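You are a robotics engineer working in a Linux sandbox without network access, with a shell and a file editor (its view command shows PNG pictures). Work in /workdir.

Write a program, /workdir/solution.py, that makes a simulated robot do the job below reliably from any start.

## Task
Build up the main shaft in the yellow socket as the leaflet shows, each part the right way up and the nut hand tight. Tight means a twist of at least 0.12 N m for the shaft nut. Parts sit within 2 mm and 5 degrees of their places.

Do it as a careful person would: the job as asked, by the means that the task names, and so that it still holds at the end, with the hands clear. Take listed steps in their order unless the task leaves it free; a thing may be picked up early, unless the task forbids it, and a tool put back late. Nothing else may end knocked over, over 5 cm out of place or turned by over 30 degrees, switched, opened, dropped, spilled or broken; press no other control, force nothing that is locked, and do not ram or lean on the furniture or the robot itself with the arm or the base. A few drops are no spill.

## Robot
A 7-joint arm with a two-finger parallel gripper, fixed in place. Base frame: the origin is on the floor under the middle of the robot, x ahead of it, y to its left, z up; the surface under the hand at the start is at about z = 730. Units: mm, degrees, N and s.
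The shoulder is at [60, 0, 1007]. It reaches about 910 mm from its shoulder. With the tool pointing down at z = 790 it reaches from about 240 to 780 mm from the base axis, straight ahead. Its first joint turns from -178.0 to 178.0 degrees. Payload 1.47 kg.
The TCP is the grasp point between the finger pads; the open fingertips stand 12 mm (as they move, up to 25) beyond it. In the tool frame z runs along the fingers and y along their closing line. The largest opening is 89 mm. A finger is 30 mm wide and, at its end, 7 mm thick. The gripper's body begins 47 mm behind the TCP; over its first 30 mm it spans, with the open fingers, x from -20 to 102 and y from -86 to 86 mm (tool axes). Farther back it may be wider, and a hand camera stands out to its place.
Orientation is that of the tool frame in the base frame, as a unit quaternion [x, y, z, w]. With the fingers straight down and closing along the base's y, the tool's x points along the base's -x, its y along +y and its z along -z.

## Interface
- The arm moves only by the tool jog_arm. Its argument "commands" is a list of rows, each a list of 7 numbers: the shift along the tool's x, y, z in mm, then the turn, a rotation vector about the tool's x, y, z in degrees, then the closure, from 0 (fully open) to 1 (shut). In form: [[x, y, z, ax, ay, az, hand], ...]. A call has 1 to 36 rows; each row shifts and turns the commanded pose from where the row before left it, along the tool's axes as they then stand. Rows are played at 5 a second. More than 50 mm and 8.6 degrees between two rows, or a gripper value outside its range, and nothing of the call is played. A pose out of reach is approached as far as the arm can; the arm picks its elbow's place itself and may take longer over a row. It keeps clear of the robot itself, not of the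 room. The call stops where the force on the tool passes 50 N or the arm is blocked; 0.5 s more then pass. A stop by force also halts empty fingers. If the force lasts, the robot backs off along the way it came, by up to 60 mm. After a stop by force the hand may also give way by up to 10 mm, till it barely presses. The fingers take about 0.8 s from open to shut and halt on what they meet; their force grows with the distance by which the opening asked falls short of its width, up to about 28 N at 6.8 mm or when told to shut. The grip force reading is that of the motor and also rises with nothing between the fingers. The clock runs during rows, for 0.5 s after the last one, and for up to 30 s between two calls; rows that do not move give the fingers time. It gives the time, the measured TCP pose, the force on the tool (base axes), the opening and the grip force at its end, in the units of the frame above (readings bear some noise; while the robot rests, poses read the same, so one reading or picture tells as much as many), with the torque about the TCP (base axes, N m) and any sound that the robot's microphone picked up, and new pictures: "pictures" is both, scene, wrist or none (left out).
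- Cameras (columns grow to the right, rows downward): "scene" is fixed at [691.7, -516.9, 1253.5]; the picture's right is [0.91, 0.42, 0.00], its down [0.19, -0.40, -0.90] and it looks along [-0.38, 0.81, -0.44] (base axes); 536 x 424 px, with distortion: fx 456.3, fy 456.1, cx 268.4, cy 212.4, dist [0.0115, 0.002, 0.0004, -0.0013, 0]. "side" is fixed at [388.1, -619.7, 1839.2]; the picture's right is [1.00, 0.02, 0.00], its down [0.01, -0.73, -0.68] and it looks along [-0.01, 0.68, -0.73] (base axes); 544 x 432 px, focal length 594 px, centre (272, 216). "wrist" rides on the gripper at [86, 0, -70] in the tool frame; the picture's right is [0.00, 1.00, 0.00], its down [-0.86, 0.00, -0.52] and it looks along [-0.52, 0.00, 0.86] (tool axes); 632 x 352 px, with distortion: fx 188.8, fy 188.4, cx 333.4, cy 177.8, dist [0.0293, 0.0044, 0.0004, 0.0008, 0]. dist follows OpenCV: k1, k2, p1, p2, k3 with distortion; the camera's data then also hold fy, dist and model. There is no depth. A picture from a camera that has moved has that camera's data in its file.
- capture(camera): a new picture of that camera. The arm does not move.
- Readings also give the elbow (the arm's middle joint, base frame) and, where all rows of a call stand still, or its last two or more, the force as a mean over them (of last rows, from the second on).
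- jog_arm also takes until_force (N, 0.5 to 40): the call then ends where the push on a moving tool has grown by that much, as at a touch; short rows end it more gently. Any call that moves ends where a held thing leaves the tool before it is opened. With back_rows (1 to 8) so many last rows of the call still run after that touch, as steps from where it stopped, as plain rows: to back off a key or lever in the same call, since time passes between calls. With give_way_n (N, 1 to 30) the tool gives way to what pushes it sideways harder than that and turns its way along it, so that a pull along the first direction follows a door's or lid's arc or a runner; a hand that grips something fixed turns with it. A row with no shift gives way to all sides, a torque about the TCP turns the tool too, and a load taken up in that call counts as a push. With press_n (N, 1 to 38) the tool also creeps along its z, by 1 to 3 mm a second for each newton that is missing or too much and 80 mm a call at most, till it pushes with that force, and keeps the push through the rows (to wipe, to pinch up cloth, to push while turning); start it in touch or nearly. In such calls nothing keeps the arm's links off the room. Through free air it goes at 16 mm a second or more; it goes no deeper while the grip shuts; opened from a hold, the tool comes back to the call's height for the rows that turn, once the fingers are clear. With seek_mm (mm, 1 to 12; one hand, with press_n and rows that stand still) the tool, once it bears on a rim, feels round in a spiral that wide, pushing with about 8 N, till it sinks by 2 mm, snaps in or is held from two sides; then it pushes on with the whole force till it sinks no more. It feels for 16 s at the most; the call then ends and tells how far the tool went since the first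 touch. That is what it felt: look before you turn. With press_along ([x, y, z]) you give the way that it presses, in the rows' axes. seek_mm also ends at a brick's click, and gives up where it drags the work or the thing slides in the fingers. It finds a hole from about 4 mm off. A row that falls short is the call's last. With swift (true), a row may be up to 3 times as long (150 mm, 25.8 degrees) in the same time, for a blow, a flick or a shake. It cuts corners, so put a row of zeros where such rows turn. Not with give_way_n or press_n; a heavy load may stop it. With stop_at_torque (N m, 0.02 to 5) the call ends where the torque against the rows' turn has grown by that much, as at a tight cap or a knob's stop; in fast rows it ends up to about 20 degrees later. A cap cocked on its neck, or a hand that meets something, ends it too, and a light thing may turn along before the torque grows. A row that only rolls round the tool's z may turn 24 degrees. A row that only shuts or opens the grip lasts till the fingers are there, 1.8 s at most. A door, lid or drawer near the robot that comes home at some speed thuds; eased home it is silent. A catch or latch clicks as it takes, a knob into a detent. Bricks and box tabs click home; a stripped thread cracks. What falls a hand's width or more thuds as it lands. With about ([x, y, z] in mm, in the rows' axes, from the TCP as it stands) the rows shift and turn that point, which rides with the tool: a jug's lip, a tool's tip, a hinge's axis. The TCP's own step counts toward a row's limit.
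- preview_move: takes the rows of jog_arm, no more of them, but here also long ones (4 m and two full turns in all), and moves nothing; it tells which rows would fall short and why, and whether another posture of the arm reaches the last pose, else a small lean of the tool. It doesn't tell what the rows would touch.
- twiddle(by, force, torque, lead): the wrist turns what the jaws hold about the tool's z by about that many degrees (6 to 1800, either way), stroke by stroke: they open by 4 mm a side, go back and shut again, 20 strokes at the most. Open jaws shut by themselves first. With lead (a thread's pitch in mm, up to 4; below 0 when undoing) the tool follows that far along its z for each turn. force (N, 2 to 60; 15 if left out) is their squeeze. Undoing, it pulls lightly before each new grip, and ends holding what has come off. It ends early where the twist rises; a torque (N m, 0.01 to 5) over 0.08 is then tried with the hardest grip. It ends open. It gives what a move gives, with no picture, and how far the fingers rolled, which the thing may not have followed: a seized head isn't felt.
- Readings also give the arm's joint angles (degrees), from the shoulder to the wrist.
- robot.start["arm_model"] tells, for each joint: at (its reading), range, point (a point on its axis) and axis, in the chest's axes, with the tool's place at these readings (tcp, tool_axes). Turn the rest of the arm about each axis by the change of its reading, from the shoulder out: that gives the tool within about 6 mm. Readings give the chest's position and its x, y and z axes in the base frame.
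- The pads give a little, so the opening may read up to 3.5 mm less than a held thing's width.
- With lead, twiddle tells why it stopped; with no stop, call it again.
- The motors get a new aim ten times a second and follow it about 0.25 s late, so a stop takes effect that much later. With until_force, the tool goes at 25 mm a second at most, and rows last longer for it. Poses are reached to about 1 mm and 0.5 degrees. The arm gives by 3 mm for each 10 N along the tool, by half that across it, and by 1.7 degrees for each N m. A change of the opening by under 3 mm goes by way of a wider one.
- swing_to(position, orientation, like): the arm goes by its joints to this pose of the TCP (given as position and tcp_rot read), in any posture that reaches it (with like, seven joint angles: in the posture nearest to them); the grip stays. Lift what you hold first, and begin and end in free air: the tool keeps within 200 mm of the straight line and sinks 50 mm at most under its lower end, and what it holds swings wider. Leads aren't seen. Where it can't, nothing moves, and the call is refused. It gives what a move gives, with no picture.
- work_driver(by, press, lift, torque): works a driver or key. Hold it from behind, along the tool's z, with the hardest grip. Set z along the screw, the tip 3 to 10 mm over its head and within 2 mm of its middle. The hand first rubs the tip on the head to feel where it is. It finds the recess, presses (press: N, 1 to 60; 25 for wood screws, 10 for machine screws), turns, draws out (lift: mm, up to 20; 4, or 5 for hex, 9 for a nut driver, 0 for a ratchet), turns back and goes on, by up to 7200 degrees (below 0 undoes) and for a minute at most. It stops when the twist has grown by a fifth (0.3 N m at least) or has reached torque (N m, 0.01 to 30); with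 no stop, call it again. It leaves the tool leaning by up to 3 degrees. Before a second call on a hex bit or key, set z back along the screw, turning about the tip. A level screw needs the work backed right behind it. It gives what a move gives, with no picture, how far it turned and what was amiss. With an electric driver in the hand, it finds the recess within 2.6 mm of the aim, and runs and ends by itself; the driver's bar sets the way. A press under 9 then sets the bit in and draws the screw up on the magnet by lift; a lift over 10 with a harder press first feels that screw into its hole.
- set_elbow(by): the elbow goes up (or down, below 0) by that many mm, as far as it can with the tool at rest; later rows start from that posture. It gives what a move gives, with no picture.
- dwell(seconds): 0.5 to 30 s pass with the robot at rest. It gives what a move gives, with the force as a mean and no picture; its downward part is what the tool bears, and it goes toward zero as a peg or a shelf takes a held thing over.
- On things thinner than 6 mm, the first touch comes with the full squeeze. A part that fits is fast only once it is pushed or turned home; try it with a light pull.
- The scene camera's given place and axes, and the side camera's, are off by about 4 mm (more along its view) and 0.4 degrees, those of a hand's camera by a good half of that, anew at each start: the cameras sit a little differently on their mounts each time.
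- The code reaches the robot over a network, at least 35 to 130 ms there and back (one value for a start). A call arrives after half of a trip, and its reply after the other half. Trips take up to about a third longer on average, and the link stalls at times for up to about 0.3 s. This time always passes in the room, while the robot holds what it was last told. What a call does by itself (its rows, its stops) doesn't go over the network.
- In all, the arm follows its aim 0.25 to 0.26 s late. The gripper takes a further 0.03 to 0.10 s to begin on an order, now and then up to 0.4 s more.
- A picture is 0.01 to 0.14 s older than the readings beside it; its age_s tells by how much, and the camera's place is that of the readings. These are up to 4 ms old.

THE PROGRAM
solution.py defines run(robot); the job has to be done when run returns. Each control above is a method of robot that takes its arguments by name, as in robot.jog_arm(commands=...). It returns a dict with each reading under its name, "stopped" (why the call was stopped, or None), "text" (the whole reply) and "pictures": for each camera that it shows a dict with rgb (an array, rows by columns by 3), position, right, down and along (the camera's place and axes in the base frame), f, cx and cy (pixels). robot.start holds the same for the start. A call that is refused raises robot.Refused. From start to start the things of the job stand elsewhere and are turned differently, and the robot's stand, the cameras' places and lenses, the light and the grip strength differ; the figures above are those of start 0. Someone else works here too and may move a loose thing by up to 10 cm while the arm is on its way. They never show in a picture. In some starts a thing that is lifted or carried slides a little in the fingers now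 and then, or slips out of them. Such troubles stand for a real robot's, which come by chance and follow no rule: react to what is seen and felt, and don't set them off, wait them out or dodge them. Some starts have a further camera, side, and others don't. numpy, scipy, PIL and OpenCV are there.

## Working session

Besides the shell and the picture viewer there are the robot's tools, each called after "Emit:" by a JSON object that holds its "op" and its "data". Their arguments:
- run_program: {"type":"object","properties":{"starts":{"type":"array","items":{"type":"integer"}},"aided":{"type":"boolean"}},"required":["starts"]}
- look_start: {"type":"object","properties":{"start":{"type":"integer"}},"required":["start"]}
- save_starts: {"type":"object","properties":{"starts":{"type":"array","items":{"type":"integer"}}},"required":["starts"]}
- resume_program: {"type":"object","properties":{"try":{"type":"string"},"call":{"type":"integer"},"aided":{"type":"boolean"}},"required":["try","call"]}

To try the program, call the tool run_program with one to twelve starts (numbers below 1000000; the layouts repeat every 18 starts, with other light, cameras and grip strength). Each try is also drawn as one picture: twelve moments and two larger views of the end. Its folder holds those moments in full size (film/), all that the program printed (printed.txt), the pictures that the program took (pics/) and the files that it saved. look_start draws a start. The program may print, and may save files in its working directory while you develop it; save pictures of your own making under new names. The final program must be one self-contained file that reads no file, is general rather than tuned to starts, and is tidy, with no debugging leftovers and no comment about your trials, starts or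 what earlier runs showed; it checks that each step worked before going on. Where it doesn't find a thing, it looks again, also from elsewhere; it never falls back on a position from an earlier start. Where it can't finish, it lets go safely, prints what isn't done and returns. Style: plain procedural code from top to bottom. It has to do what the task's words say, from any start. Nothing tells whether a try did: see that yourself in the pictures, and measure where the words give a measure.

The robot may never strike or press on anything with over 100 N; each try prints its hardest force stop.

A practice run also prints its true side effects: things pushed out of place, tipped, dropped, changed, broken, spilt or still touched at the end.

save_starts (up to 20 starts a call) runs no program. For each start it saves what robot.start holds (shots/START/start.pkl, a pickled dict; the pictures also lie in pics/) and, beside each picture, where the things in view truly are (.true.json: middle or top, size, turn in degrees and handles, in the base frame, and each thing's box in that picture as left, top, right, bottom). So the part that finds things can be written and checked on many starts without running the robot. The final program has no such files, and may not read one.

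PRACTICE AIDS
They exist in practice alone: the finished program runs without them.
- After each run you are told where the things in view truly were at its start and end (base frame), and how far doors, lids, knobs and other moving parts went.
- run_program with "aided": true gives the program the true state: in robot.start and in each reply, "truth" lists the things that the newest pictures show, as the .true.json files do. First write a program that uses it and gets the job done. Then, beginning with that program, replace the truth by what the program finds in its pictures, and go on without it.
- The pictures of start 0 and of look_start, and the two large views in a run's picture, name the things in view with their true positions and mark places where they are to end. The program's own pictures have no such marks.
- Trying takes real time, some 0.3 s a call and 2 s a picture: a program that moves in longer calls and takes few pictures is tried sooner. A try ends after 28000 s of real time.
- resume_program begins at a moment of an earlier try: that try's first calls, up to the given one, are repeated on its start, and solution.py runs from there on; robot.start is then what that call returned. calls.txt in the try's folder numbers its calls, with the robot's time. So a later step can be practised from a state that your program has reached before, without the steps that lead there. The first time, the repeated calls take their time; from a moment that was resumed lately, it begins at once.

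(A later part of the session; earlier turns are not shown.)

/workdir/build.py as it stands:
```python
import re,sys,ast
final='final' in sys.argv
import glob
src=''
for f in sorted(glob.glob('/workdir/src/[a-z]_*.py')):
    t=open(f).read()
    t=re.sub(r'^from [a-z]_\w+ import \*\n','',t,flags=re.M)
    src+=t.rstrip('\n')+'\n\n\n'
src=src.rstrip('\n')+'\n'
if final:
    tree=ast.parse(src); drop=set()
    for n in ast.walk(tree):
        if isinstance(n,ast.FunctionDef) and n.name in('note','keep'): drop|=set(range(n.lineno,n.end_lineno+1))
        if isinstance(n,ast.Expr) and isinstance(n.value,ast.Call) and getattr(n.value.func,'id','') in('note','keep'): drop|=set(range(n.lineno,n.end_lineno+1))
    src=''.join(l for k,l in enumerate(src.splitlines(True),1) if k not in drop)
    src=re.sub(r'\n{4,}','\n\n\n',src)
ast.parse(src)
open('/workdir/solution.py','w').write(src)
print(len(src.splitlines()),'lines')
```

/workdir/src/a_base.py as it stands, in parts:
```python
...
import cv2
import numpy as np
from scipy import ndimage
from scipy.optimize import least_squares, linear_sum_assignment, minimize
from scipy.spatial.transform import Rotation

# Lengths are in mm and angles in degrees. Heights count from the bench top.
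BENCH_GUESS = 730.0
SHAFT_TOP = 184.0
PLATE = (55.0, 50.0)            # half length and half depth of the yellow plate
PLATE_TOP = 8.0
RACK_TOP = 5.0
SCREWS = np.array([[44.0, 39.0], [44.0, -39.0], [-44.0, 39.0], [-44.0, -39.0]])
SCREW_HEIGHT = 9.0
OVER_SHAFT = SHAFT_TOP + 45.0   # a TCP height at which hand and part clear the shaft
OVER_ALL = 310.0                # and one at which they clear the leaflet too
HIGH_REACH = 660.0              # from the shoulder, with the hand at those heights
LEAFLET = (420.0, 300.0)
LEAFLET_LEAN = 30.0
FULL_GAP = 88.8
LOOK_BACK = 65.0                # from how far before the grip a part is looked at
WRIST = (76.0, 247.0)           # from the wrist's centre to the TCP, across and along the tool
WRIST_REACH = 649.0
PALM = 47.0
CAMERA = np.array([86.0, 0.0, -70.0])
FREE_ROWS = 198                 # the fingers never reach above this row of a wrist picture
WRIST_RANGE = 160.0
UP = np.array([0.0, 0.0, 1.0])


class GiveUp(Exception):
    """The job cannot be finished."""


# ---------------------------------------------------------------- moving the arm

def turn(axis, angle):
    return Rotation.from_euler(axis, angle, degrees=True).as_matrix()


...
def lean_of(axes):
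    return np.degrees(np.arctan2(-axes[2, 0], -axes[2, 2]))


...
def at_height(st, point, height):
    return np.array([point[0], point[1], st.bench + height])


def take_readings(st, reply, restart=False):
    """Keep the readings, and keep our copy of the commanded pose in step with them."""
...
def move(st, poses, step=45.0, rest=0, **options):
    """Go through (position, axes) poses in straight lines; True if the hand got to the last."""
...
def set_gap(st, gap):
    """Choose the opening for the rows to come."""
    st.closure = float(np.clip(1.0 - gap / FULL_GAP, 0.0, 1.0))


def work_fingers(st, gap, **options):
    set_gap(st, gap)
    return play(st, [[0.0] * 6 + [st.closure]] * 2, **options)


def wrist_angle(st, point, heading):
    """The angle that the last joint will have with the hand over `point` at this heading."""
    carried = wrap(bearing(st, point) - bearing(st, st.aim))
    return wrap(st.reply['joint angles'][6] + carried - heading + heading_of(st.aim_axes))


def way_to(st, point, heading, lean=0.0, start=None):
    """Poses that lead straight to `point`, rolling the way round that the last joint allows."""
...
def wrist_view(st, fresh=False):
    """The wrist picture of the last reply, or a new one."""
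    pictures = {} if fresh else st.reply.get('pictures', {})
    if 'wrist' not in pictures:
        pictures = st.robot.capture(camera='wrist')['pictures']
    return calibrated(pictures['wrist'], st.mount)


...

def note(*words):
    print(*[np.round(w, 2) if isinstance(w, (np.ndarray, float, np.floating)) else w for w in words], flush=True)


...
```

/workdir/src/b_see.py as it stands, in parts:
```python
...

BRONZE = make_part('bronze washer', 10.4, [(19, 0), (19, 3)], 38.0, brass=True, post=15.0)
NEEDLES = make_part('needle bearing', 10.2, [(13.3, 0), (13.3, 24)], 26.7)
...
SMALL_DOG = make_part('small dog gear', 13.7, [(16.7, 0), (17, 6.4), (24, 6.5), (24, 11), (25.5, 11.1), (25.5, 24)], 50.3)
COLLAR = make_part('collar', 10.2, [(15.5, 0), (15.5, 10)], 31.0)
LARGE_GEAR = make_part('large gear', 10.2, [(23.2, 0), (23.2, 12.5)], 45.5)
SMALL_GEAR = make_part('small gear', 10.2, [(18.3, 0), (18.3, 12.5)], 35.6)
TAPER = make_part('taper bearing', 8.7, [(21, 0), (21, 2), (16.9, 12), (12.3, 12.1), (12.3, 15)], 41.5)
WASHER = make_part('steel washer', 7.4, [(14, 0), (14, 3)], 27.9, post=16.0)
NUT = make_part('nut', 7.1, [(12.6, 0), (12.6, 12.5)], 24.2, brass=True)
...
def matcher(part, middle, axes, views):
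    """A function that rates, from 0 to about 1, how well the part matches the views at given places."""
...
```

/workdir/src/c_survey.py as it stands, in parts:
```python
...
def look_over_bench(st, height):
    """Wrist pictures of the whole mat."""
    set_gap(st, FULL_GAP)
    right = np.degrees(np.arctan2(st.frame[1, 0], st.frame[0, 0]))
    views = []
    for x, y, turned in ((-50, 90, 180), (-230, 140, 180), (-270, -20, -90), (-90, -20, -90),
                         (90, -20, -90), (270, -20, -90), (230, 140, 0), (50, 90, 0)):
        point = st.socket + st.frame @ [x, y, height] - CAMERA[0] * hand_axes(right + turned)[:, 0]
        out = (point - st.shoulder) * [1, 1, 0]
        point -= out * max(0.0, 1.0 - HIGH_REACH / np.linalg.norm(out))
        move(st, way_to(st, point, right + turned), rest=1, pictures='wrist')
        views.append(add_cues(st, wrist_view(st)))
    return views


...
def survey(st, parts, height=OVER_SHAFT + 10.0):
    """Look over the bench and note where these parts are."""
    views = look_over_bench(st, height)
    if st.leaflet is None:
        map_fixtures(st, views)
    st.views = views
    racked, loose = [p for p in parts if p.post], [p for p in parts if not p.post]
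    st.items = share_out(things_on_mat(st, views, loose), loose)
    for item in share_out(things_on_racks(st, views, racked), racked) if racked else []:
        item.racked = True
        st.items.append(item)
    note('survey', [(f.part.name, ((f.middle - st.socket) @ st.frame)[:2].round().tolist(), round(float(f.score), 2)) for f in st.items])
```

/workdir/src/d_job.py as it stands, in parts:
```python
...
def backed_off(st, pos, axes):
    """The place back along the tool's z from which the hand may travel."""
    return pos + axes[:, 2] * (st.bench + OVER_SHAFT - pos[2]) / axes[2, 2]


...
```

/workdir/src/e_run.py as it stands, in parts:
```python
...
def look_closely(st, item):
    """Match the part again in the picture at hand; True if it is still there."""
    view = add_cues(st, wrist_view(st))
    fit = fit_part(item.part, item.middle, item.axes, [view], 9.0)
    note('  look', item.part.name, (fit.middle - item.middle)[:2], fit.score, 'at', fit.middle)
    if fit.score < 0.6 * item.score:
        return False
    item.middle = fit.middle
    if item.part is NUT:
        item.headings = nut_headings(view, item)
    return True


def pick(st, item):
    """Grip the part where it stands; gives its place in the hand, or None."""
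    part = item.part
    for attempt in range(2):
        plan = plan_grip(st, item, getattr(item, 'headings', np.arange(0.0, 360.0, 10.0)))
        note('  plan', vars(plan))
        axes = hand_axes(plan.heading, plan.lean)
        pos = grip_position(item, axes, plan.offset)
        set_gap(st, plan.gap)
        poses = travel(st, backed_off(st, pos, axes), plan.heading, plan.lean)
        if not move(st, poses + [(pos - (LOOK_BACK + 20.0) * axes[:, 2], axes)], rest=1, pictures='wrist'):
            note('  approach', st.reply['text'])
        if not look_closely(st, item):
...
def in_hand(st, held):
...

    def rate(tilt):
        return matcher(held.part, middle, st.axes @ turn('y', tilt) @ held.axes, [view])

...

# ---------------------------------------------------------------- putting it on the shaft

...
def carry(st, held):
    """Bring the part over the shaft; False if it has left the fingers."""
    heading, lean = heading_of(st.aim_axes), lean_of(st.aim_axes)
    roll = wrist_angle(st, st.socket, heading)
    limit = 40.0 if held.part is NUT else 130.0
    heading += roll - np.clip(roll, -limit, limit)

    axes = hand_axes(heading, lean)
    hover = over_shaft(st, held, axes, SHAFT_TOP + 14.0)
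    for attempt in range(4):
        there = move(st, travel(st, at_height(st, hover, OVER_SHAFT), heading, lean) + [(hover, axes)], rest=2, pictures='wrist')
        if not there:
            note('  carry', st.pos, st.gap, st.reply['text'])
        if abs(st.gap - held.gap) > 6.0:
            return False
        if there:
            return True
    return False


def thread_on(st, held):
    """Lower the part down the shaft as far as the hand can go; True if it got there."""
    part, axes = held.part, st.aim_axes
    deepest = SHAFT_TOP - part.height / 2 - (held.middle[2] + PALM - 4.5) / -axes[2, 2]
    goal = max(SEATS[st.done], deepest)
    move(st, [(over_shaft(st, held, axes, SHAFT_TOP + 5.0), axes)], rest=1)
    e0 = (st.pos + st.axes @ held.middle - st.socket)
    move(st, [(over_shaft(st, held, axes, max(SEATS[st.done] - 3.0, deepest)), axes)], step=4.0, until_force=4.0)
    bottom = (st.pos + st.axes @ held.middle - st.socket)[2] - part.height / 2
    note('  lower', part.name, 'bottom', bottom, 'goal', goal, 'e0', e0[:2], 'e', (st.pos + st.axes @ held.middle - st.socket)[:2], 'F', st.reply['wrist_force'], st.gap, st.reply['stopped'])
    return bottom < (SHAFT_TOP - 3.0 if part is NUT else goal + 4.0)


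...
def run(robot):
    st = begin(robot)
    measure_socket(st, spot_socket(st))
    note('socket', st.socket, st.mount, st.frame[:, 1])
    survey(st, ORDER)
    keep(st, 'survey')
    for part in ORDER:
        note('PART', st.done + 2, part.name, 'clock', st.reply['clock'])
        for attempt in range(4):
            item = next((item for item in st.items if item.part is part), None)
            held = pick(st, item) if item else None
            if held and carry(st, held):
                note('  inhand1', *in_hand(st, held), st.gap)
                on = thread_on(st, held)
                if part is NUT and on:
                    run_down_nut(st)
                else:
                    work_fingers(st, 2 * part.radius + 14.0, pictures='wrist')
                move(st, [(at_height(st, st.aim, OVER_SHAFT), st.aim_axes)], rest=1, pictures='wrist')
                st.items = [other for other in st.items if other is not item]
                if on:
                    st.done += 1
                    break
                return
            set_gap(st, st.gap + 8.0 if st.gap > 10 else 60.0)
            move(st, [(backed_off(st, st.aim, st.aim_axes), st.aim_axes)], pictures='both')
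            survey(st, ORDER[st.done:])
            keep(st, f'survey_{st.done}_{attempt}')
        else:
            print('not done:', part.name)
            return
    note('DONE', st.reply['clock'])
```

View /workdir/pics/a.png

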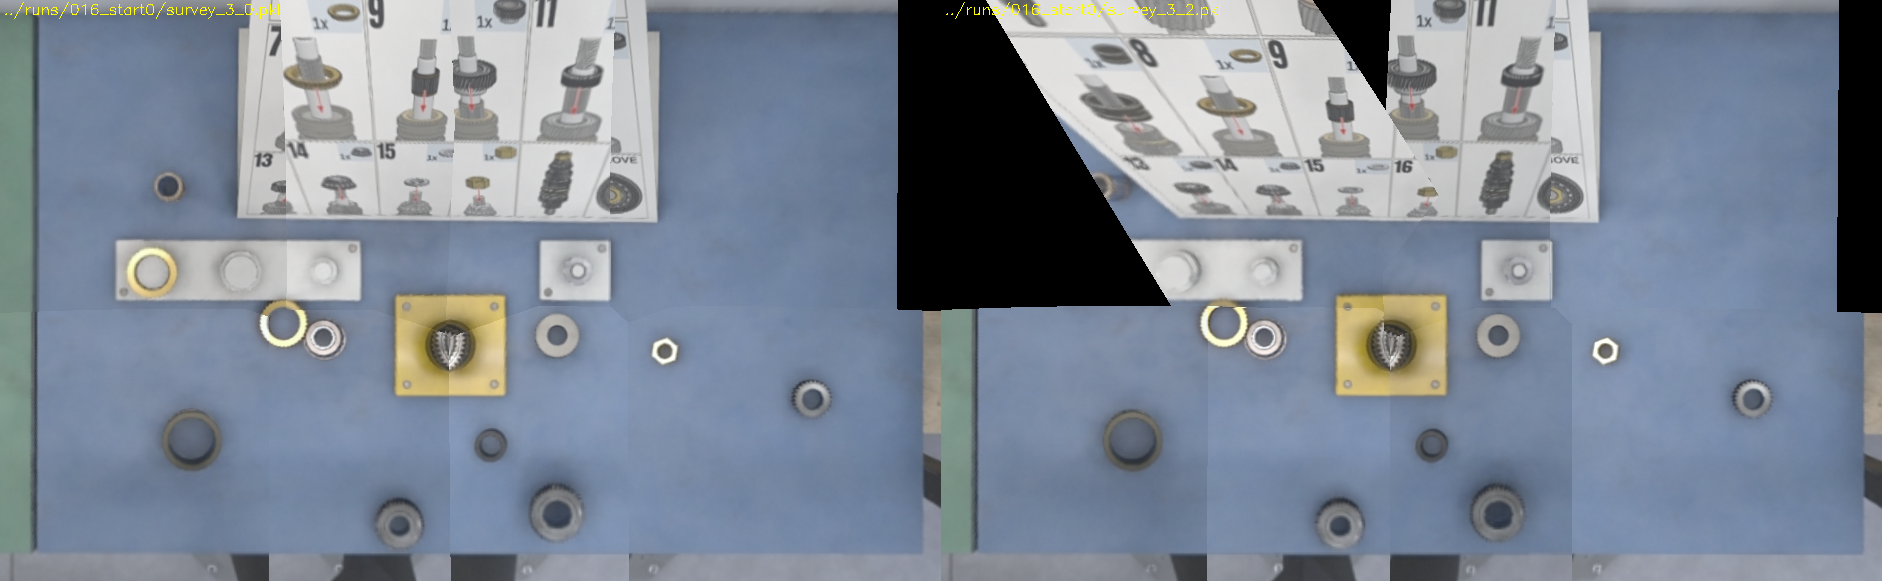

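View /workdir/pics/b.png

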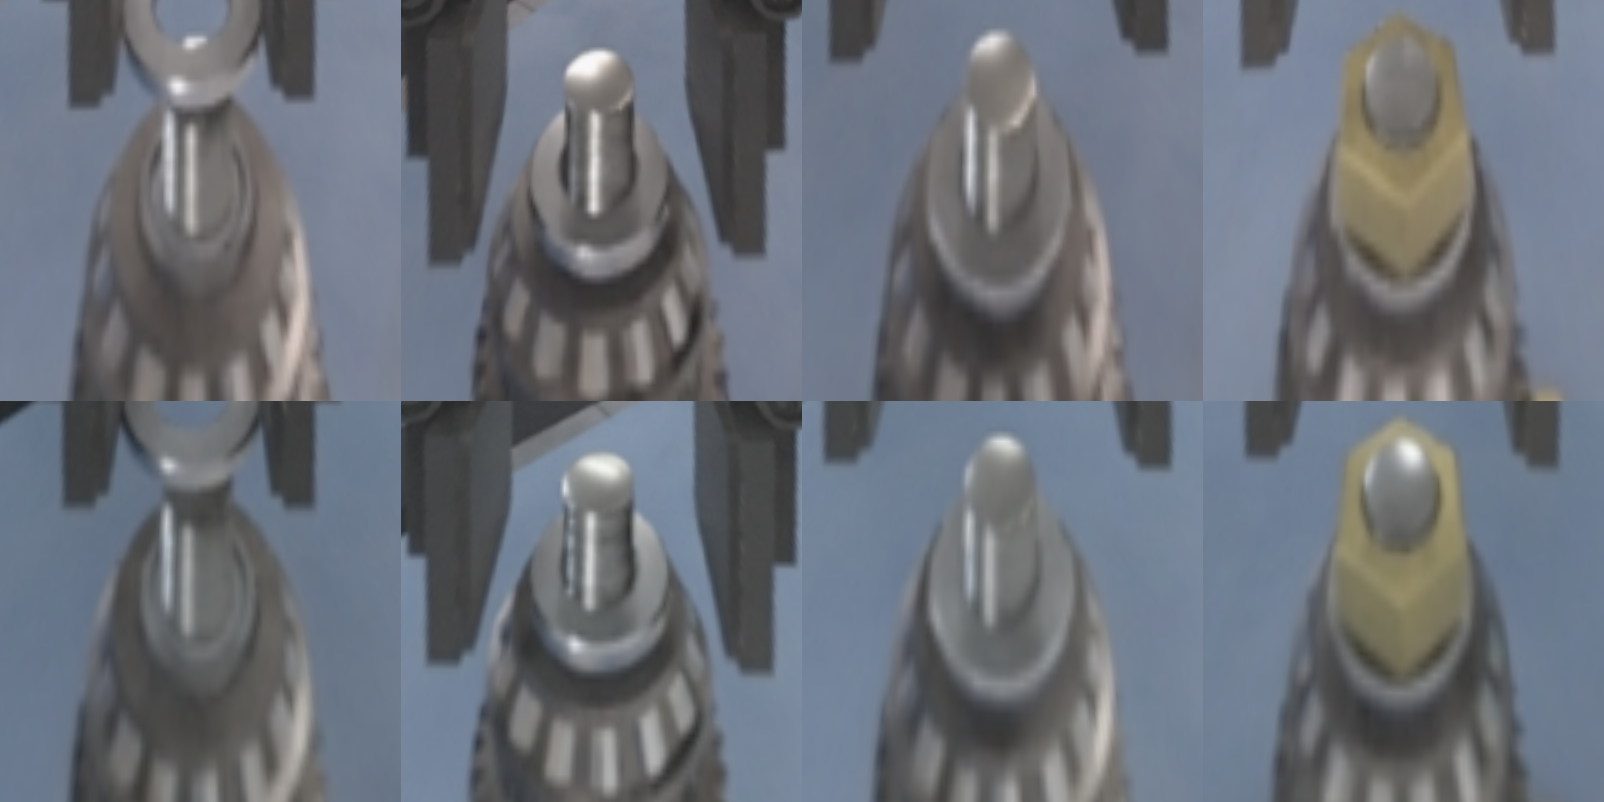

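```bash
cd /workdir && python3 - <<'EOF'
p='/workdir/src/a_base.py';s=open(p).read()
a=s.index("\n\ndef note(")
dbg=s[a:]
s=s[:a]
s=s.replace("def wrist_angle(","""def raise_elbow(st):
    \"\"\"The elbow wanders sideways as the hand goes about; bring it back up.\"\"\"
    if abs(st.reply['joint angles'][2]) > 25.0:
        take_readings(st, st.robot.set_elbow(by=300.0))


def wrist_angle(""")
s=s.replace("from scipy.spatial.transform import Rotation\n","from scipy.spatial.transform import Rotation\nfrom z_debug import *\n")
open(p,'w').write(s)
open('/workdir/src/z_debug.py','w').write('''import numpy as np
import pickle
LOG = []


def note(*words):
    def short(w):
        if isinstance(w, (np.ndarray, float, np.floating)):
            return np.round(w, 2).tolist() if np.ndim(w) else round(float(w), 2)
        if isinstance(w, dict):
            return {k: short(v) for k, v in w.items()}
        if isinstance(w, str) and w.startswith('clock:'):
            return ' / '.join(l for l in w.split('\\n') if not l.startswith(('position', 'tcp_rot', 'elbow', 'chest', 'gripper_f', 'joints allow', 'mean f')))
        return w
    print(*[short(w) for w in words], flush=True)


def keep(st, name, views=None, **more):
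    pickle.dump(dict(views=[v.raw for v in (views or st.views)], socket=st.socket, frame=st.frame, mount=st.mount, bench=st.bench,
                     pos=st.pos, axes=st.axes, done=st.done, items=[(i.part.name, i.middle) for i in st.items], **more),
                open(f'{len(LOG):03d}_{name}.pkl', 'wb'))
    LOG.append(name)


def side_look(st):
    right = np.degrees(np.arctan2(st.frame[1, 0], st.frame[0, 0]))
    set_gap(st, FULL_GAP)
    raise_elbow(st)
    move(st, way_to(st, at_height(st, st.socket, 240.0), right, 55.0))
    move(st, [(at_height(st, st.socket, 215.0), st.aim_axes)], rest=2, pictures='both')
    keep(st, 'side', [wrist_view(st)])
    move(st, [(at_height(st, st.socket, 260.0), st.aim_axes)])
    return st.reply['joint angles']
''')
p='/workdir/src/b_see.py';s=open(p).read()
s=s.replace("post=15.0","post=14.5").replace("post=16.0","post=14.5")
s=s.replace("(15.5, 0), (15.5, 10)], 31.0","(15.7, 0), (15.7, 9)], 31.5").replace("(23.2, 12.5)","(23.2, 12)").replace("(18.3, 12.5)","(18.3, 12)")
open(p,'w').write(s)
p='/workdir/src/c_survey.py';s=open(p).read()
s=s.replace("        move(st, way_to(st, point, right + turned)","        raise_elbow(st)\n        move(st, way_to(st, point, right + turned)")
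s=s.replace("note('survey', [(f.part.name, ((f.middle - st.socket) @ st.frame)[:2].round().tolist(), round(float(f.score), 2)) for f in st.items])","note('survey', '; '.join(f'{f.part.name} {((f.middle - st.socket) @ st.frame)[:2].round()} {f.score:.2f}' for f in st.items))\n    keep(st, 'survey')")
open(p,'w').write(s)
p='/workdir/src/e_run.py';s=open(p).read()
s=s.replace("    keep(st, 'survey')\n","").replace("            keep(st, f'survey_{st.done}_{attempt}')\n","")
s=s.replace("    if fit.score < 0.6 * item.score:","    keep(st, 'look', [view], part=item.part.name, middle=fit.middle)\n    if fit.score < 0.6 * item.score:")
s=s.replace("    part = item.part\n    for attempt in range(2):","    part = item.part\n    raise_elbow(st)\n    for attempt in range(2):")
a=s.index("    def rate(tilt):");b=s.index("# ---------------------------------------------------------------- putting")
s=s[:a]+'''    keep(st, 'held', [view], part=held.part.name, middle=held.middle, held_axes=held.axes)
    across = np.cross(st.axes[:, 1], middle - view.pos)
    slides, tilts = np.arange(-12.0, 12.1, 0.2), np.arange(-30.0, 31.0, 2.0)
    places = middle + np.outer(slides, across / np.linalg.norm(across))
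    scores = np.array([matcher(held.part, middle, st.axes @ turn('y', tilt) @ held.axes, [view])(places) for tilt in tilts])
    tilt, slide = np.unravel_index(scores.argmax(), scores.shape)
    return slides[slide], tilts[tilt], scores.max()


'''+s[b:]
s=s.replace("(SHAFT_TOP - 3.0 if part is NUT else goal + 4.0)","(SHAFT_TOP - 3.0 if part is NUT else max(goal + 4.0, 170.0))")
s=s.replace("""                    work_fingers(st, 2 * part.radius + 14.0, pictures='wrist')
""","""                    work_fingers(st, 2 * part.radius + 14.0, pictures='wrist')
                    keep(st, 'seat', [wrist_view(st)], part=part.name)
""")
s=s.replace("move(st, [(at_height(st, st.aim, OVER_SHAFT), st.aim_axes)], rest=1, pictures='wrist')","move(st, [(backed_off(st, st.aim, st.aim_axes) * [0, 0, 1] + st.aim * [1, 1, 0], st.aim_axes)])")
s=s.replace("for attempt in range(4):\n            item","for attempt in range(2):\n            item")
s=s.replace("    note('DONE', st.reply['clock'])","    note('DONE', st.reply['clock'], side_look(st))")
s=s.replace("if held and carry(st, held):","if held and not (part is NUT and abs(lean_of(st.axes)) > 3) and carry(st, held):")
open(p,'w').write(s)
p='/workdir/build.py';s=open(p).read()
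s=s.replace("    t=open(f).read()\n","    if final and 'z_debug' in f: continue\n    t=open(f).read()\n")
open(p,'w').write(s)
EOF
python3 build.py
```

```text
895 lines
```

Emit:
{"op": "run_program", "data": {"starts": [1,2,4,5,7,8,9,10,11,13,14,17]}}

```text
start 1: the program ran to its end; ended at 519 s after 176 calls; force stops 0; side effects: none; picture: runs/017_start1/film.png
truly, at the start (base frame, mm): 
truly, at the end (base frame, mm): bronze thrust washer middle [458.0, 150.0, 782.0], turned -95.0 degrees; needle bearing middle [458.0, 150.0, 833.0], turned -145.0 degrees; large dog gear middle [458.0, 150.0, 795.0], turned -75.0 degrees; brass synchro ring middle [458.0, 149.0, 803.0], turned -90.0 degrees; synchro hub middle [458.0, 150.0, 814.0], turned -25.0 degrees; shift sleeve middle [458.0, 150.0, 814.0], turned -56.0 degrees; brass synchro ring middle [458.0, 150.0, 825.0], turned -93.0 degrees; needle bearing middle [458.0, 150.0, 796.0], turned -99.0 degrees; small dog gear middle [458.0, 151.0, 833.0], turned -111.0 degrees; black distance collar middle [458.0, 150.0, 849.0], turned -99.0 degrees; large plain gear middle [458.0, 150.0, 860.0], turned -171.0 degrees; small plain gear middle [458.0, 150.0, 872.0], turned 141.0 degrees; small taper bearing middle [458.0, 150.0, 886.0], turned 159.0 degrees; steel washer middle [458.0, 150.0, 895.0], turned -88.0 degrees; shaft nut middle [458.0, 150.0, 905.0], turned -32.0 degrees; main shaft middle [458.0, 150.0, 826.0], turned -92.0 degrees
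4 err [-1.18, 0.36, 0.47] mid [0.78, 0.2, 16.86] F [0.4, -0.5, -1.1] q [4.4, 51.2, -23.9, 81.3, 23.3, 52.6, 64.1]
  inhand0 -0.4 2.0 0.91
  inhand1 -0.6 2.0 0.95 41.4
  lower taper bearing bottom 148.2 goal 148.0 e0 [0.78, -0.36] e [0.48, 0.44] F [-0.2, 0.3, 0.2] 41.4 stopped in row 12: the force on the tool changed by as much as was asked; the commanded pose now lies on the row's line, as far along as the tool got
PART 15 steel washer clock 310.5
survey nut [140.   1.] 1.16; steel washer [126.  74.] 0.42
  plan {'merit': 11.25, 'room': 13.0, 'heading': 210.0, 'lean': 0, 'offset': 0, 'gap': 39.0}
  look steel washer [0.65, 1.0] 0.56 at [531.73, 26.16, 745.94]
  grip steel washer 28.2 err [-0.05, 0.62, 0.02] mid [0.11, 0.52, 19.86] F [0.2, -2.3, 0.6] q [7.2, 20.3, -4.0, 128.1, 2.3, 31.7, -28.6]
  inhand0 -0.4 -2.0 0.77
  inhand1 -0.0 -4.0 0.64 28.2
  lower steel washer bottom 166.3 goal 163.0 e0 [-1.3, 0.41] e [0.5, -0.39] F [-0.8, -0.6, 0.8] 28.2 stopped in row 8: the force on the tool changed by as much as was asked; the commanded pose now lies on the row's line, as far along as the tool got
PART 16 nut clock 347.4
  plan {'merit': 12.35, 'room': 45.28, 'heading': 180.0, 'lean': 0, 'offset': 0, 'gap': 36.2}
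  look nut [-0.5, 0.5] 1.06 at [458.01, 11.68, 736.19]
  grip nut 24.0 err [-1.01, -1.32, 1.25] mid [0.91, 1.32, 19.01] F [0.0, 0.0, -0.1] q [4.5, 11.7, -2.5, 144.2, 1.3, 24.0, 1.0]
  inhand0 -0.2 -2.0 0.77
  inhand1 -0.8 0.0 0.94 24.0
  lower nut bottom 177.8 goal 166.0 e0 [-0.66, -0.78] e [-1.12, -0.88] F [-1.4, -0.3, -0.2] 24.0 stopped in row 5: the force on the tool changed by as much as was asked; the commanded pose now lies on the row's line, as far along as the tool got
  twiddle [-0.67, -0.78, 199.36] clock: 422.0 / wrist_force: [-0.3, -0.1, -0.3] / moment: [0.02, 0.03, 0.0] / finger_gap: 36.4 / joint angles: [4.3, -6.7, 15.9, 130.6, 2.4, 55.3, 118.6] / fingers rolled: 1000.0 / strokes: 7
  twiddle [-0.67, -1.18, 197.96] clock: 481.3 / wrist_force: [0.2, 0.0, -1.4] / moment: [-0.01, 0.01, -0.05] / finger_gap: 36.4 / joint angles: [2.1, -7.0, 18.5, 131.2, 1.7, 54.5, 159.3] / fingers rolled: 940.0 / strokes: 6
  twiddle [-0.47, -1.58, 197.46] clock: 514.5 / wrist_force: [0.5, 0.2, -1.0] / moment: [0.0, 0.02, 0.03] / finger_gap: 36.4 / joint angles: [13.1, -6.9, 7.4, 131.7, 0.9, 53.8, -35.1] / fingers rolled: 224.0 / strokes: 4 / stopped: the twist at the wrist rose to the torque asked for
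DONE 515.2 [27.2, 17.3, 17.9, 101.2, -41.2, 105.3, -38.5]

start 2: the program ran to its end; ended at 263 s after 109 calls; force stops 0; side effects: ms ring on the floor; picture: runs/017_start2/film.png
truly, at the start (base frame, mm): 
truly, at the end (base frame, mm): 
63
  carry [257.1, 607.5, 960.0] 0.0 clock: 145.9 / wrist_force: [4.1, -1.0, -0.2] / moment: [0.08, 0.32, -0.04] / finger_gap: 0.0 / joint angles: [80.5, 35.4, -12.5, 69.5, 6.9, 75.5, 29.1] / stopped in row 7: the held thing left the tool; the commanded pose is now the measured one
survey sleeve [-343. -121.] 1.13; large dog gear [-328.    3.] 0.97; small dog gear [141. -79.] 1.09; large gear [ 332. -166.] 1.12; hub [-129.  -45.] 1.19; taper bearing [66. 86.] 0.96; small gear [192.  33.] 1.19; collar [-177. -152.] 1.06; needle bearing [-228.  180.] 0.73; nut [ 16. -84.] 1.12; ring, teeth up [-296.   75.] 1.24; ring, teeth down [-212.   75.] 1.12; steel washer [127.  74.] 0.61
  plan {'merit': 12.03, 'room': 39.79, 'heading': 220.0, 'lean': 0, 'offset': 0, 'gap': 68.0}
  look large dog gear [-1.5, 1.5] 0.82 at [234.21, 629.32, 741.94]
  grip large dog gear 56.5 err [-0.86, -0.7, -0.36] mid [0.34, 0.68, 11.26] F [0.6, -0.8, -0.1] q [83.1, 51.3, -11.9, 77.7, 11.7, 52.0, 28.3]
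  inhand0 0.6 -6.0 0.64
  inhand1 1.0 -6.0 0.46 56.5
  lower large dog gear bottom 117.4 goal 118.14 e0 [0.67, -0.16] e [0.27, 0.04] F [0.6, 0.4, -2.3] 56.5 None
PART 5 ring, teeth down clock 197.4
  plan {'merit': 7.99, 'room': 8.0, 'heading': 240.0, 'lean': 0, 'offset': 0, 'gap': 60.0}
  look ring, teeth down [1.15, -2.5] 1.06 at [370.49, 594.62, 745.44]
  grip ring, teeth down 48.4 err [0.84, -0.7, -1.12] mid [-0.76, 0.81, 17.16] F [-1.0, 0.5, 0.9] q [70.4, 55.0, -12.5, 69.4, 12.2, 57.0, -3.7]
  inhand0 -1.2 -6.0 0.99
  carry [466.3, 394.5, 949.3] 0.0 clock: 208.9 / wrist_force: [0.6, 0.8, 0.4] / moment: [0.0, 0.02, 0.02] / finger_gap: 0.0 / joint angles: [60.0, 20.2, -18.8, 94.8, 7.2, 66.2, -20.9] / heard: thud, thud / stopped in row 13: the held thing left the tool; the commanded pose is now the measured one
survey sleeve [-343. -120.] 1.14; small dog gear [141. -79.] 1.08; large gear [ 332. -166.] 1.11; hub [-129.  -45.] 1.18; taper bearing [67. 86.] 0.94; small gear [192.  34.] 1.17; collar [-178. -152.] 1.06; needle bearing [-228.  180.] 0.72; nut [ 16. -84.] 1.12; ring, teeth up [-296.   76.] 1.23; steel washer [125.  73.] 0.61
survey sleeve [-344. -120.] 1.14; small dog gear [141. -78.] 1.10; large gear [ 332. -166.] 1.12; hub [-129.  -45.] 1.19; taper bearing [66. 86.] 0.97; small gear [192.  34.] 1.19; collar [-178. -152.] 1.06; needle bearing [-228.  180.] 0.72; nut [ 16. -84.] 1.11; ring, teeth up [-296.   76.] 1.23; steel washer [125.  73.] 0.54
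not done: ring, teeth down

start 4: the program ran to its end; ended at 266 s after 121 calls; force stops 0; side effects: none; picture: runs/017_start4/film.png
truly, at the start (base frame, mm): 
truly, at the end (base frame, mm): bronze thrust washer middle [500.0, 288.0, 782.0], turned -45.0 degrees; needle bearing middle [403.0, 656.0, 742.0], turned -32.0 degrees; large dog gear middle [501.0, 289.0, 795.0], turned -143.0 degrees; brass synchro ring middle [500.0, 289.0, 803.0], turned -47.0 degrees; synchro hub middle [501.0, 288.0, 814.0], turned -44.0 degrees; shift sleeve middle [500.0, 288.0, 814.0], turned 155.0 degrees; brass synchro ring middle [505.0, 291.0, 827.0], turned -49.0 degrees; needle bearing middle [501.0, 289.0, 796.0], turned 44.0 degrees; small dog gear middle [508.0, 121.0, 741.0], turned -45.0 degrees; black distance collar middle [832.0, 43.0, 735.0], turned 123.0 degrees; large plain gear middle [674.0, 52.0, 736.0], turned -60.0 degrees; small plain gear middle [789.0, 137.0, 736.0], turned -91.0 degrees; small taper bearing middle [554.0, 25.0, 737.0], turned 4.0 degrees; steel washer middle [642.0, 253.0, 746.0], turned -45.0 degrees; shaft nut middle [450.0, 246.0, 736.0], turned 90.0 degrees; main shaft middle [501.0, 288.0, 826.0], turned -45.0 degrees
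 116.9 goal 117.44 e0 [-1.28, 0.08] e [0.62, -0.82] F [-0.1, 0.2, -2.8] 56.4 None
PART 5 ring, teeth down clock 122.4
  plan {'merit': 8.0, 'room': 8.0, 'heading': 230.0, 'lean': 0, 'offset': 0, 'gap': 60.0}
  look ring, teeth down [1.0, -0.35] 1.09 at [405.25, 489.05, 745.54]
  grip ring, teeth down 48.7 err [-0.81, -0.43, -0.52] mid [0.76, 0.51, 16.76] F [-0.2, 0.6, -0.4] q [73.3, 42.1, -22.1, 95.3, 20.3, 46.7, -7.9]
  inhand0 -1.4 -4.0 1.0
  inhand1 -1.4 -6.0 0.93 48.7
  lower ring, teeth down bottom 120.8 goal 121.14 e0 [-0.44, -0.53] e [0.4, 0.36] F [0.2, -0.4, -0.3] 48.7 None
PART 6 hub clock 143.4
  plan {'merit': 12.44, 'room': 50.5, 'heading': 180.0, 'lean': 0, 'offset': 0, 'gap': 53.6}
  look hub [-0.65, 0.0] 1.14 at [439.62, 150.64, 737.29]
  grip hub 44.0 err [0.28, 0.34, 0.12] mid [-0.42, -0.47, 17.41] F [0.0, -0.3, 0.0] q [60.1, 16.8, -35.8, 141.2, 21.9, 26.6, 5.7]
  inhand0 -0.0 2.0 0.94
  inhand1 -0.0 0.0 0.85 44.0
  lower hub bottom 116.6 goal 116.64 e0 [-0.1, 1.16] e [-0.3, -0.54] F [-0.8, 0.0, -0.6] 44.0 None
PART 7 sleeve clock 163.5
  plan {'merit': 13.56, 'room': 99.76, 'heading': 160.0, 'lean': 0, 'offset': 0, 'gap': 68.0}
  look sleeve [0.5, 0.65] 1.19 at [180.65, 392.94, 740.04]
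  grip sleeve 56.3 err [-0.36, -0.57, -0.61] mid [0.49, 0.48, 13.56] F [-0.9, -0.3, -0.3] q [90.2, 14.5, -16.0, 141.2, 8.9, 25.0, 86.6]
  inhand0 -0.0 -2.0 0.91
  inhand1 -0.6 -2.0 0.97 56.3
  lower sleeve bottom 118.2 goal 117.94 e0 [-0.46, -0.03] e [-0.56, 0.27] F [0.3, 0.6, -0.8] 56.3 None
PART 8 ring, teeth up clock 184.6
  plan {'merit': 7.98, 'room': 8.0, 'heading': 240.0, 'lean': 0, 'offset': 0, 'gap': 60.0}
  look ring, teeth up [0.65, -2.15] 1.13 at [345.58, 548.51, 745.54]
  grip ring, teeth up 48.5 err [-0.3, -0.5, -0.62] mid [0.33, 0.52, 16.76] F [-0.5, -0.7, 0.2] q [74.5, 44.2, -14.9, 89.5, 14.0, 48.2, -5.8]
  inhand0 -1.0 0.0 1.01
  inhand1 -0.6 -4.0 0.96 48.5
  lower ring, teeth up bottom 120.8 goal 121.04 e0 [0.92, -1.08] e [0.44, 0.34] F [0.8, 0.5, -0.4] 48.5 None
PART 9 needle bearing clock 206.6
survey small dog gear [ 123. -113.] 1.07; large gear [290. -45.] 1.11; taper bearing [ 224. -148.] 0.79; small gear [312.  97.] 1.10; collar [-336.  196.] 1.00; nut [ -6. -67.] 1.15; steel washer [125.  75.] 0.68
survey small dog gear [ 123. -112.] 1.07; large gear [290. -45.] 1.10; taper bearing [ 225. -149.] 0.78; small gear [312.  97.] 1.08; collar [-336.  196.] 1.00; nut [ -6. -67.] 1.11; steel washer [125.  75.] 0.67
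not done: needle bearing

start 5: the program ran to its end; ended at 143 s after 60 calls; force stops 0; side effects: none; picture: runs/017_start5/film.png
truly, at the start (base frame, mm): 
truly, at the end (base frame, mm): 
  74.] 1.15; ring, teeth down [-210.   74.] 1.09; steel washer [127.  74.] 0.55
PART 2 bronze washer clock 45.8
  plan {'merit': 11.27, 'room': 13.0, 'heading': 250.0, 'lean': 0, 'offset': 0, 'gap': 49.0}
  look bronze washer [0.35, 0.85] 1.24 at [429.27, 394.78, 746.24]
  grip bronze washer 37.5 err [0.48, 1.56, 0.02] mid [-0.35, -1.58, 19.26] F [0.3, 1.4, 0.7] q [47.8, 30.3, -1.0, 111.5, 0.8, 38.3, -23.9]
  inhand0 -0.8 0.0 1.12
  inhand1 -1.2 -2.0 0.95 37.5
  lower bronze washer bottom 121.0 goal 120.44 e0 [0.14, 0.41] e [0.24, -0.29] F [-1.0, 0.4, -0.6] 37.5 None
PART 3 needle bearing clock 73.8
  plan {'merit': 9.34, 'room': 19.62, 'heading': 240.0, 'lean': -9, 'offset': 0, 'gap': 37.6}
  look needle bearing [-0.65, 0.8] 0.89 at [433.12, 644.1, 742.24]
  descent [-2.09, -3.37, 30.49] clock: 79.8 / wrist_force: [-0.7, -2.0, 0.0] / moment: [0.23, -0.13, -0.05] / finger_gap: 37.6 / joint angles: [58.3, 61.8, 3.2, 54.0, -3.3, 55.1, 1.3] / stopped in row 3: the force on the tool changed by as much as was asked; the commanded pose now lies on the row's line, as far along as the tool got
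survey sleeve [-161. -142.] 1.16; large dog gear [-349.  -80.] 0.90; small dog gear [ 119. -158.] 1.05; large gear [264. -72.] 1.10; hub [  24. -145.] 1.14; taper bearing [153. -82.] 0.96; small gear [179.   1.] 1.11; needle bearing [-298.  254.] 0.99; collar [100.  19.] 1.08; needle bearing [-143.  -11.] 1.12; nut [297.  52.] 1.19; ring, teeth up [-296.   74.] 1.21; ring, teeth down [-211.   74.] 1.10; steel washer [127.  74.] 0.59
  plan {'merit': 9.3, 'room': 18.78, 'heading': 230.0, 'lean': -9, 'offset': 0, 'gap': 37.6}
  look needle bearing [-1.0, 0.35] 0.88 at [432.83, 643.91, 742.24]
  descent [-2.95, -2.99, 26.39] clock: 117.8 / wrist_force: [0.2, -0.5, -0.1] / moment: [-0.02, -0.01, 0.0] / finger_gap: 38.0 / joint angles: [70.5, 64.0, -20.2, 53.1, 19.1, 56.7, 3.4] / stopped in row 4: the force on the tool changed by as much as was asked; the commanded pose now lies on the row's line, as far along as the tool got
survey sleeve [-161. -142.] 1.14; large dog gear [-350.  -78.] 0.90; small dog gear [ 120. -157.] 1.03; large gear [264. -72.] 1.10; hub [  24. -144.] 1.14; taper bearing [153. -82.] 0.93; small gear [179.   2.] 1.11; needle bearing [-143.  -11.] 1.11; needle bearing [-298.  254.] 1.02; collar [100.  20.] 1.08; nut [298.  52.] 1.18; ring, teeth up [-296.   74.] 1.20; ring, teeth down [-211.   74.] 1.10; steel washer [127.  73.] 0.60
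not done: needle bearing

start 7: the program ran to its end; ended at 539 s after 174 calls; force stops 0; side effects: none; picture: runs/017_start7/film.png
truly, at the start (base frame, mm): 
truly, at the end (base frame, mm): bronze thrust washer middle [359.0, 359.0, 782.0], turned -35.0 degrees; needle bearing middle [360.0, 359.0, 796.0], turned 93.0 degrees; large dog gear middle [360.0, 359.0, 795.0], turned 86.0 degrees; brass synchro ring middle [360.0, 359.0, 803.0], turned -49.0 degrees; synchro hub middle [359.0, 359.0, 814.0], turned -175.0 degrees; shift sleeve middle [359.0, 359.0, 814.0], turned -153.0 degrees; brass synchro ring middle [360.0, 359.0, 825.0], turned -52.0 degrees; needle bearing middle [359.0, 359.0, 833.0], turned -3.0 degrees; small dog gear middle [360.0, 359.0, 833.0], turned -10.0 degrees; black distance collar middle [359.0, 359.0, 849.0], turned -104.0 degrees; large plain gear middle [359.0, 359.0, 860.0], turned -84.0 degrees; small plain gear middle [359.0, 359.0, 872.0], turned -18.0 degrees; small taper bearing middle [360.0, 359.0, 886.0], turned 149.0 degrees; steel washer middle [360.0, 359.0, 895.0], turned -40.0 degrees; shaft nut middle [359.0, 359.0, 905.0], turned 156.0 degrees; main shaft middle [359.0, 359.0, 826.0], turned -47.0 degrees
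.4, 1.9, 45.0, -5.5]
  inhand0 -0.6 2.0 0.68
  inhand1 -1.0 2.0 0.64 41.4
  lower taper bearing bottom 148.2 goal 148.0 e0 [0.52, 0.5] e [-0.14, -0.79] F [-0.8, 0.1, 0.4] 41.4 stopped in row 12: the force on the tool changed by as much as was asked; the commanded pose now lies on the row's line, as far along as the tool got
PART 15 steel washer clock 344.6
  plan {'merit': 11.31, 'room': 13.0, 'heading': 200.0, 'lean': 0, 'offset': 0, 'gap': 39.0}
  look steel washer [1.15, 2.35] 0.62 at [499.33, 325.36, 746.04]
  grip steel washer 27.6 err [0.31, 0.82, 0.42] mid [-0.13, 1.49, 19.76] F [0.8, -2.5, 0.5] q [30.7, 31.2, 6.1, 110.2, -5.4, 38.9, 20.2]
  inhand0 -1.8 -14.0 0.63
  inhand1 -1.4 2.0 0.54 27.6
  lower steel washer bottom 166.6 goal 163.0 e0 [0.48, 1.18] e [-0.31, 0.54] F [0.0, -1.2, -0.1] 27.6 stopped in row 8: the force on the tool changed by as much as was asked; the commanded pose now lies on the row's line, as far along as the tool got
PART 16 nut clock 360.5
  plan {'merit': 13.98, 'room': 100.0, 'heading': 200.0, 'lean': 0, 'offset': 0, 'gap': 36.2}
  look nut [-1.65, 0.0] 1.07 at [577.07, 138.06, 736.29]
  plan {'merit': 13.88, 'room': 100.0, 'heading': 169.63, 'lean': 0, 'offset': 0, 'gap': 36.2}
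  look nut [-0.15, 0.15] 1.18 at [576.92, 138.21, 736.29]
  grip nut 24.1 err [0.22, -0.33, 0.65] mid [-0.18, 0.37, 19.41] F [-0.2, 0.6, 1.0] q [17.2, 30.6, -2.3, 113.0, 2.4, 36.5, 23.7]
  inhand0 -0.6 -2.0 0.83
  inhand1 -1.0 2.0 0.69 24.1
  lower nut bottom 177.7 goal 166.0 e0 [0.45, 0.34] e [-0.49, -0.41] F [0.3, -0.2, 0.8] 24.1 stopped in row 5: the force on the tool changed by as much as was asked; the commanded pose now lies on the row's line, as far along as the tool got
  twiddle [0.76, -1.31, 198.46] clock: 438.9 / wrist_force: [0.3, -0.2, 0.1] / moment: [-0.04, 0.01, 0.0] / finger_gap: 36.3 / joint angles: [30.2, 2.6, 19.9, 120.5, -0.4, 57.9, 141.8] / fingers rolled: 1000.0 / strokes: 7
  twiddle [1.26, -1.01, 195.76] clock: 499.2 / wrist_force: [0.2, 0.3, 0.4] / moment: [0.02, -0.03, -0.02] / finger_gap: 37.2 / joint angles: [29.0, 2.6, 21.1, 121.0, -0.6, 56.8, 152.0] / fingers rolled: 910.0 / strokes: 6
  twiddle [1.36, -0.21, 194.96] clock: 532.6 / wrist_force: [0.1, 0.5, -0.1] / moment: [0.0, 0.0, 0.03] / finger_gap: 36.3 / joint angles: [25.0, 3.5, 25.3, 120.1, -1.0, 57.8, -13.5] / fingers rolled: 234.0 / strokes: 4 / stopped: the twist at the wrist rose to the torque asked for
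DONE 533.4 [45.0, 17.8, 32.4, 103.8, -52.4, 98.6, -46.0]

start 8: the program ran to its end; ended at 202 s after 90 calls; force stops 1, the hardest at 50 N; side effects: none; picture: runs/017_start8/film.png
truly, at the start (base frame, mm): 
truly, at the end (base frame, mm): 
ar clock 94.1
  plan {'merit': 12.95, 'room': 70.66, 'heading': 190.0, 'lean': 0, 'offset': 0, 'gap': 68.0}
  look large dog gear [-0.15, 2.5] 0.88 at [317.54, 334.86, 742.14]
  grip large dog gear 56.9 err [-0.06, -0.46, -0.56] mid [0.11, 0.52, 11.46] F [-0.9, 0.0, 0.9] q [81.9, 17.5, -27.5, 138.7, 18.1, 26.6, 29.1]
  inhand0 0.2 4.0 0.65
  inhand1 -0.0 4.0 0.51 56.9
  lower large dog gear bottom 119.0 goal 117.94 e0 [1.06, 0.19] e [-0.27, 0.58] F [0.4, 0.5, -2.0] 56.9 None
PART 5 ring, teeth down clock 113.3
  plan {'merit': 5.45, 'room': 7.71, 'heading': 250.0, 'lean': -9, 'offset': 0, 'gap': 60.0}
  look ring, teeth down [1.5, -2.5] 1.05 at [298.15, 664.95, 745.64]
  grip ring, teeth down 48.9 err [-0.12, -0.32, -0.98] mid [-2.01, 0.35, 19.18] F [-0.3, 0.2, 0.0] q [67.1, 54.4, 4.8, 71.6, -5.3, 45.2, 3.1]
  inhand0 -0.6 -6.0 0.9
  inhand1 -0.6 -6.0 0.96 48.9
  lower ring, teeth down bottom 118.1 goal 117.95 e0 [-0.28, 0.51] e [-0.28, 0.61] F [-0.1, 0.7, -0.6] 48.1 None
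PART 6 hub clock 134.8
  plan {'merit': 2.72, 'room': 16.52, 'heading': 260.0, 'lean': -35, 'offset': 0, 'gap': 53.6}
  look hub [0.0, -0.15] 1.2 at [260.34, 808.55, 737.39]
  grip hub 0.0 err [-0.76, 0.96, -0.32] mid [-9.34, -0.93, 20.32] F [-1.1, -0.5, 0.3] q [72.3, 73.9, 6.7, 49.1, -5.1, 22.5, -3.6]
survey sleeve [-261.  -44.] 1.07; small dog gear [142. -86.] 1.05; large gear [297.  10.] 1.11; hub [-263.  210.] 0.96; taper bearing [258.  71.] 0.83; small gear [ 262. -108.] 0.98; nut [ 93. -14.] 1.18; needle bearing [-143.  -79.] 0.97; collar [-70. -23.] 0.82; ring, teeth up [-296.   76.] 1.06; steel washer [126.  74.] 0.41
  plan {'merit': -62.11, 'room': -13.66, 'heading': 230.0, 'lean': -35, 'offset': 6, 'gap': 48.6}
  look hub [0.0, -0.35] 0.97 at [355.68, 799.19, 737.39]
  descent [-19.41, -24.18, 44.32] clock: 179.1 / wrist_force: [-2.9, -2.1, 0.3] / moment: [-0.07, 0.05, -0.13] / finger_gap: 48.8 / joint angles: [86.1, 67.6, -25.0, 56.7, 10.8, 27.3, 24.3] / stops so far: 1, the hardest at 50 N / stopped in row 2: the force on the tool changed by as much as was asked; the commanded pose now lies on the row's line, as far along as the tool got
survey sleeve [-261.  -45.] 1.07; small dog gear [141. -85.] 1.04; large gear [297.  10.] 1.14; hub [-264.  210.] 0.57; taper bearing [258.  70.] 0.80; small gear [ 262. -108.] 0.98; needle bearing [-143.  -79.] 0.96; nut [ 93. -15.] 1.18; collar [-70. -23.] 0.82; ring, teeth up [-296.   76.] 1.06; steel washer [126.  74.] 0.42
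not done: hub

start 9: the program ran to its end; ended at 518 s after 166 calls; force stops 0; side effects: none; picture: runs/017_start9/film.png
truly, at the start (base frame, mm): 
truly, at the end (base frame, mm): bronze thrust washer middle [501.0, 359.0, 782.0], turned -49.0 degrees; needle bearing middle [501.0, 359.0, 796.0], turned -136.0 degrees; large dog gear middle [500.0, 359.0, 795.0], turned -157.0 degrees; brass synchro ring middle [501.0, 359.0, 803.0], turned -46.0 degrees; synchro hub middle [501.0, 359.0, 814.0], turned -166.0 degrees; shift sleeve middle [500.0, 359.0, 814.0], turned -151.0 degrees; brass synchro ring middle [500.0, 359.0, 825.0], turned -49.0 degrees; needle bearing middle [501.0, 359.0, 833.0], turned -104.0 degrees; small dog gear middle [500.0, 359.0, 833.0], turned -45.0 degrees; black distance collar middle [500.0, 359.0, 849.0], turned -7.0 degrees; large plain gear middle [501.0, 359.0, 860.0], turned -65.0 degrees; small plain gear middle [500.0, 359.0, 872.0], turned 124.0 degrees; small taper bearing middle [500.0, 359.0, 886.0], turned -13.0 degrees; steel washer middle [500.0, 359.0, 895.0], turned -48.0 degrees; shaft nut middle [501.0, 359.0, 905.0], turned 74.0 degrees; main shaft middle [501.0, 359.0, 826.0], turned -47.0 degrees
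8.1, 22.3, 40.4, -25.0]
  inhand0 -0.2 4.0 0.78
  inhand1 -0.2 0.0 0.6 41.4
  lower taper bearing bottom 148.1 goal 148.0 e0 [-0.36, -0.49] e [0.14, 0.31] F [0.3, -0.5, 0.5] 41.4 stopped in row 11: the force on the tool changed by as much as was asked; the commanded pose now lies on the row's line, as far along as the tool got
PART 15 steel washer clock 322.7
  plan {'merit': 11.37, 'room': 13.0, 'heading': 210.0, 'lean': 0, 'offset': 0, 'gap': 39.0}
  look steel washer [-0.5, 0.3] 0.59 at [640.48, 323.62, 746.14]
  grip steel washer 28.1 err [-0.34, -0.17, -0.48] mid [0.35, 0.13, 20.46] F [-0.2, 0.1, 0.5] q [37.2, 52.6, -12.1, 72.9, 11.4, 55.6, -6.6]
  inhand0 -1.0 -20.0 0.71
  inhand1 -0.4 2.0 0.57 28.1
  lower steel washer bottom 165.7 goal 163.0 e0 [-0.56, -0.29] e [0.2, 0.4] F [-0.5, -0.3, 1.0] 28.1 stopped in row 8: the force on the tool changed by as much as was asked; the commanded pose now lies on the row's line, as far along as the tool got
PART 16 nut clock 339.0
  plan {'merit': 12.13, 'room': 46.48, 'heading': 250.0, 'lean': 0, 'offset': 0, 'gap': 36.2}
  look nut [-0.65, -0.15] 1.1 at [662.24, 227.93, 736.39]
  plan {'merit': 12.14, 'room': 47.11, 'heading': 142.3, 'lean': 0, 'offset': 0, 'gap': 36.2}
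  look nut [-0.2, 1.3] 1.0 at [662.04, 229.23, 736.39]
  grip nut 23.9 err [1.0, -0.61, 0.35] mid [-1.17, 0.64, 20.01] F [-0.1, -0.7, 0.1] q [38.3, 51.9, -24.4, 79.9, 23.9, 53.2, 45.5]
  inhand0 -0.2 4.0 1.02
  inhand1 -0.6 -2.0 0.64 23.9
  lower nut bottom 177.5 goal 166.0 e0 [0.39, -0.09] e [0.19, 0.61] F [-0.7, 0.4, 0.9] 23.9 stopped in row 5: the force on the tool changed by as much as was asked; the commanded pose now lies on the row's line, as far along as the tool got
  twiddle [0.23, 0.63, 199.46] clock: 418.7 / wrist_force: [0.9, 0.3, 0.0] / moment: [0.02, -0.02, -0.01] / finger_gap: 36.4 / joint angles: [48.3, 20.9, -10.6, 96.4, 4.1, 63.1, 146.9] / fingers rolled: 1000.0 / strokes: 7
  twiddle [0.03, 0.53, 196.06] clock: 487.7 / wrist_force: [0.6, 0.7, -0.5] / moment: [0.02, -0.05, -0.02] / finger_gap: 36.4 / joint angles: [34.4, 20.7, 5.7, 96.9, -2.4, 62.5, 71.7] / fingers rolled: 1000.0 / strokes: 7
  twiddle [0.33, 0.63, 195.76] clock: 511.8 / wrist_force: [0.2, -1.1, 0.9] / moment: [0.01, -0.02, -0.01] / finger_gap: 36.4 / joint angles: [25.7, 21.1, 15.9, 97.3, -6.8, 62.1, 2.3] / fingers rolled: 145.0 / strokes: 4 / stopped: the twist at the wrist rose to the torque asked for
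DONE 512.6 [44.6, 26.3, 18.1, 91.3, -59.3, 89.6, -57.7]

start 10: the program ran to its end; ended at 392 s after 178 calls; force stops 0; side effects: none; picture: runs/017_start10/film.png
truly, at the start (base frame, mm): 
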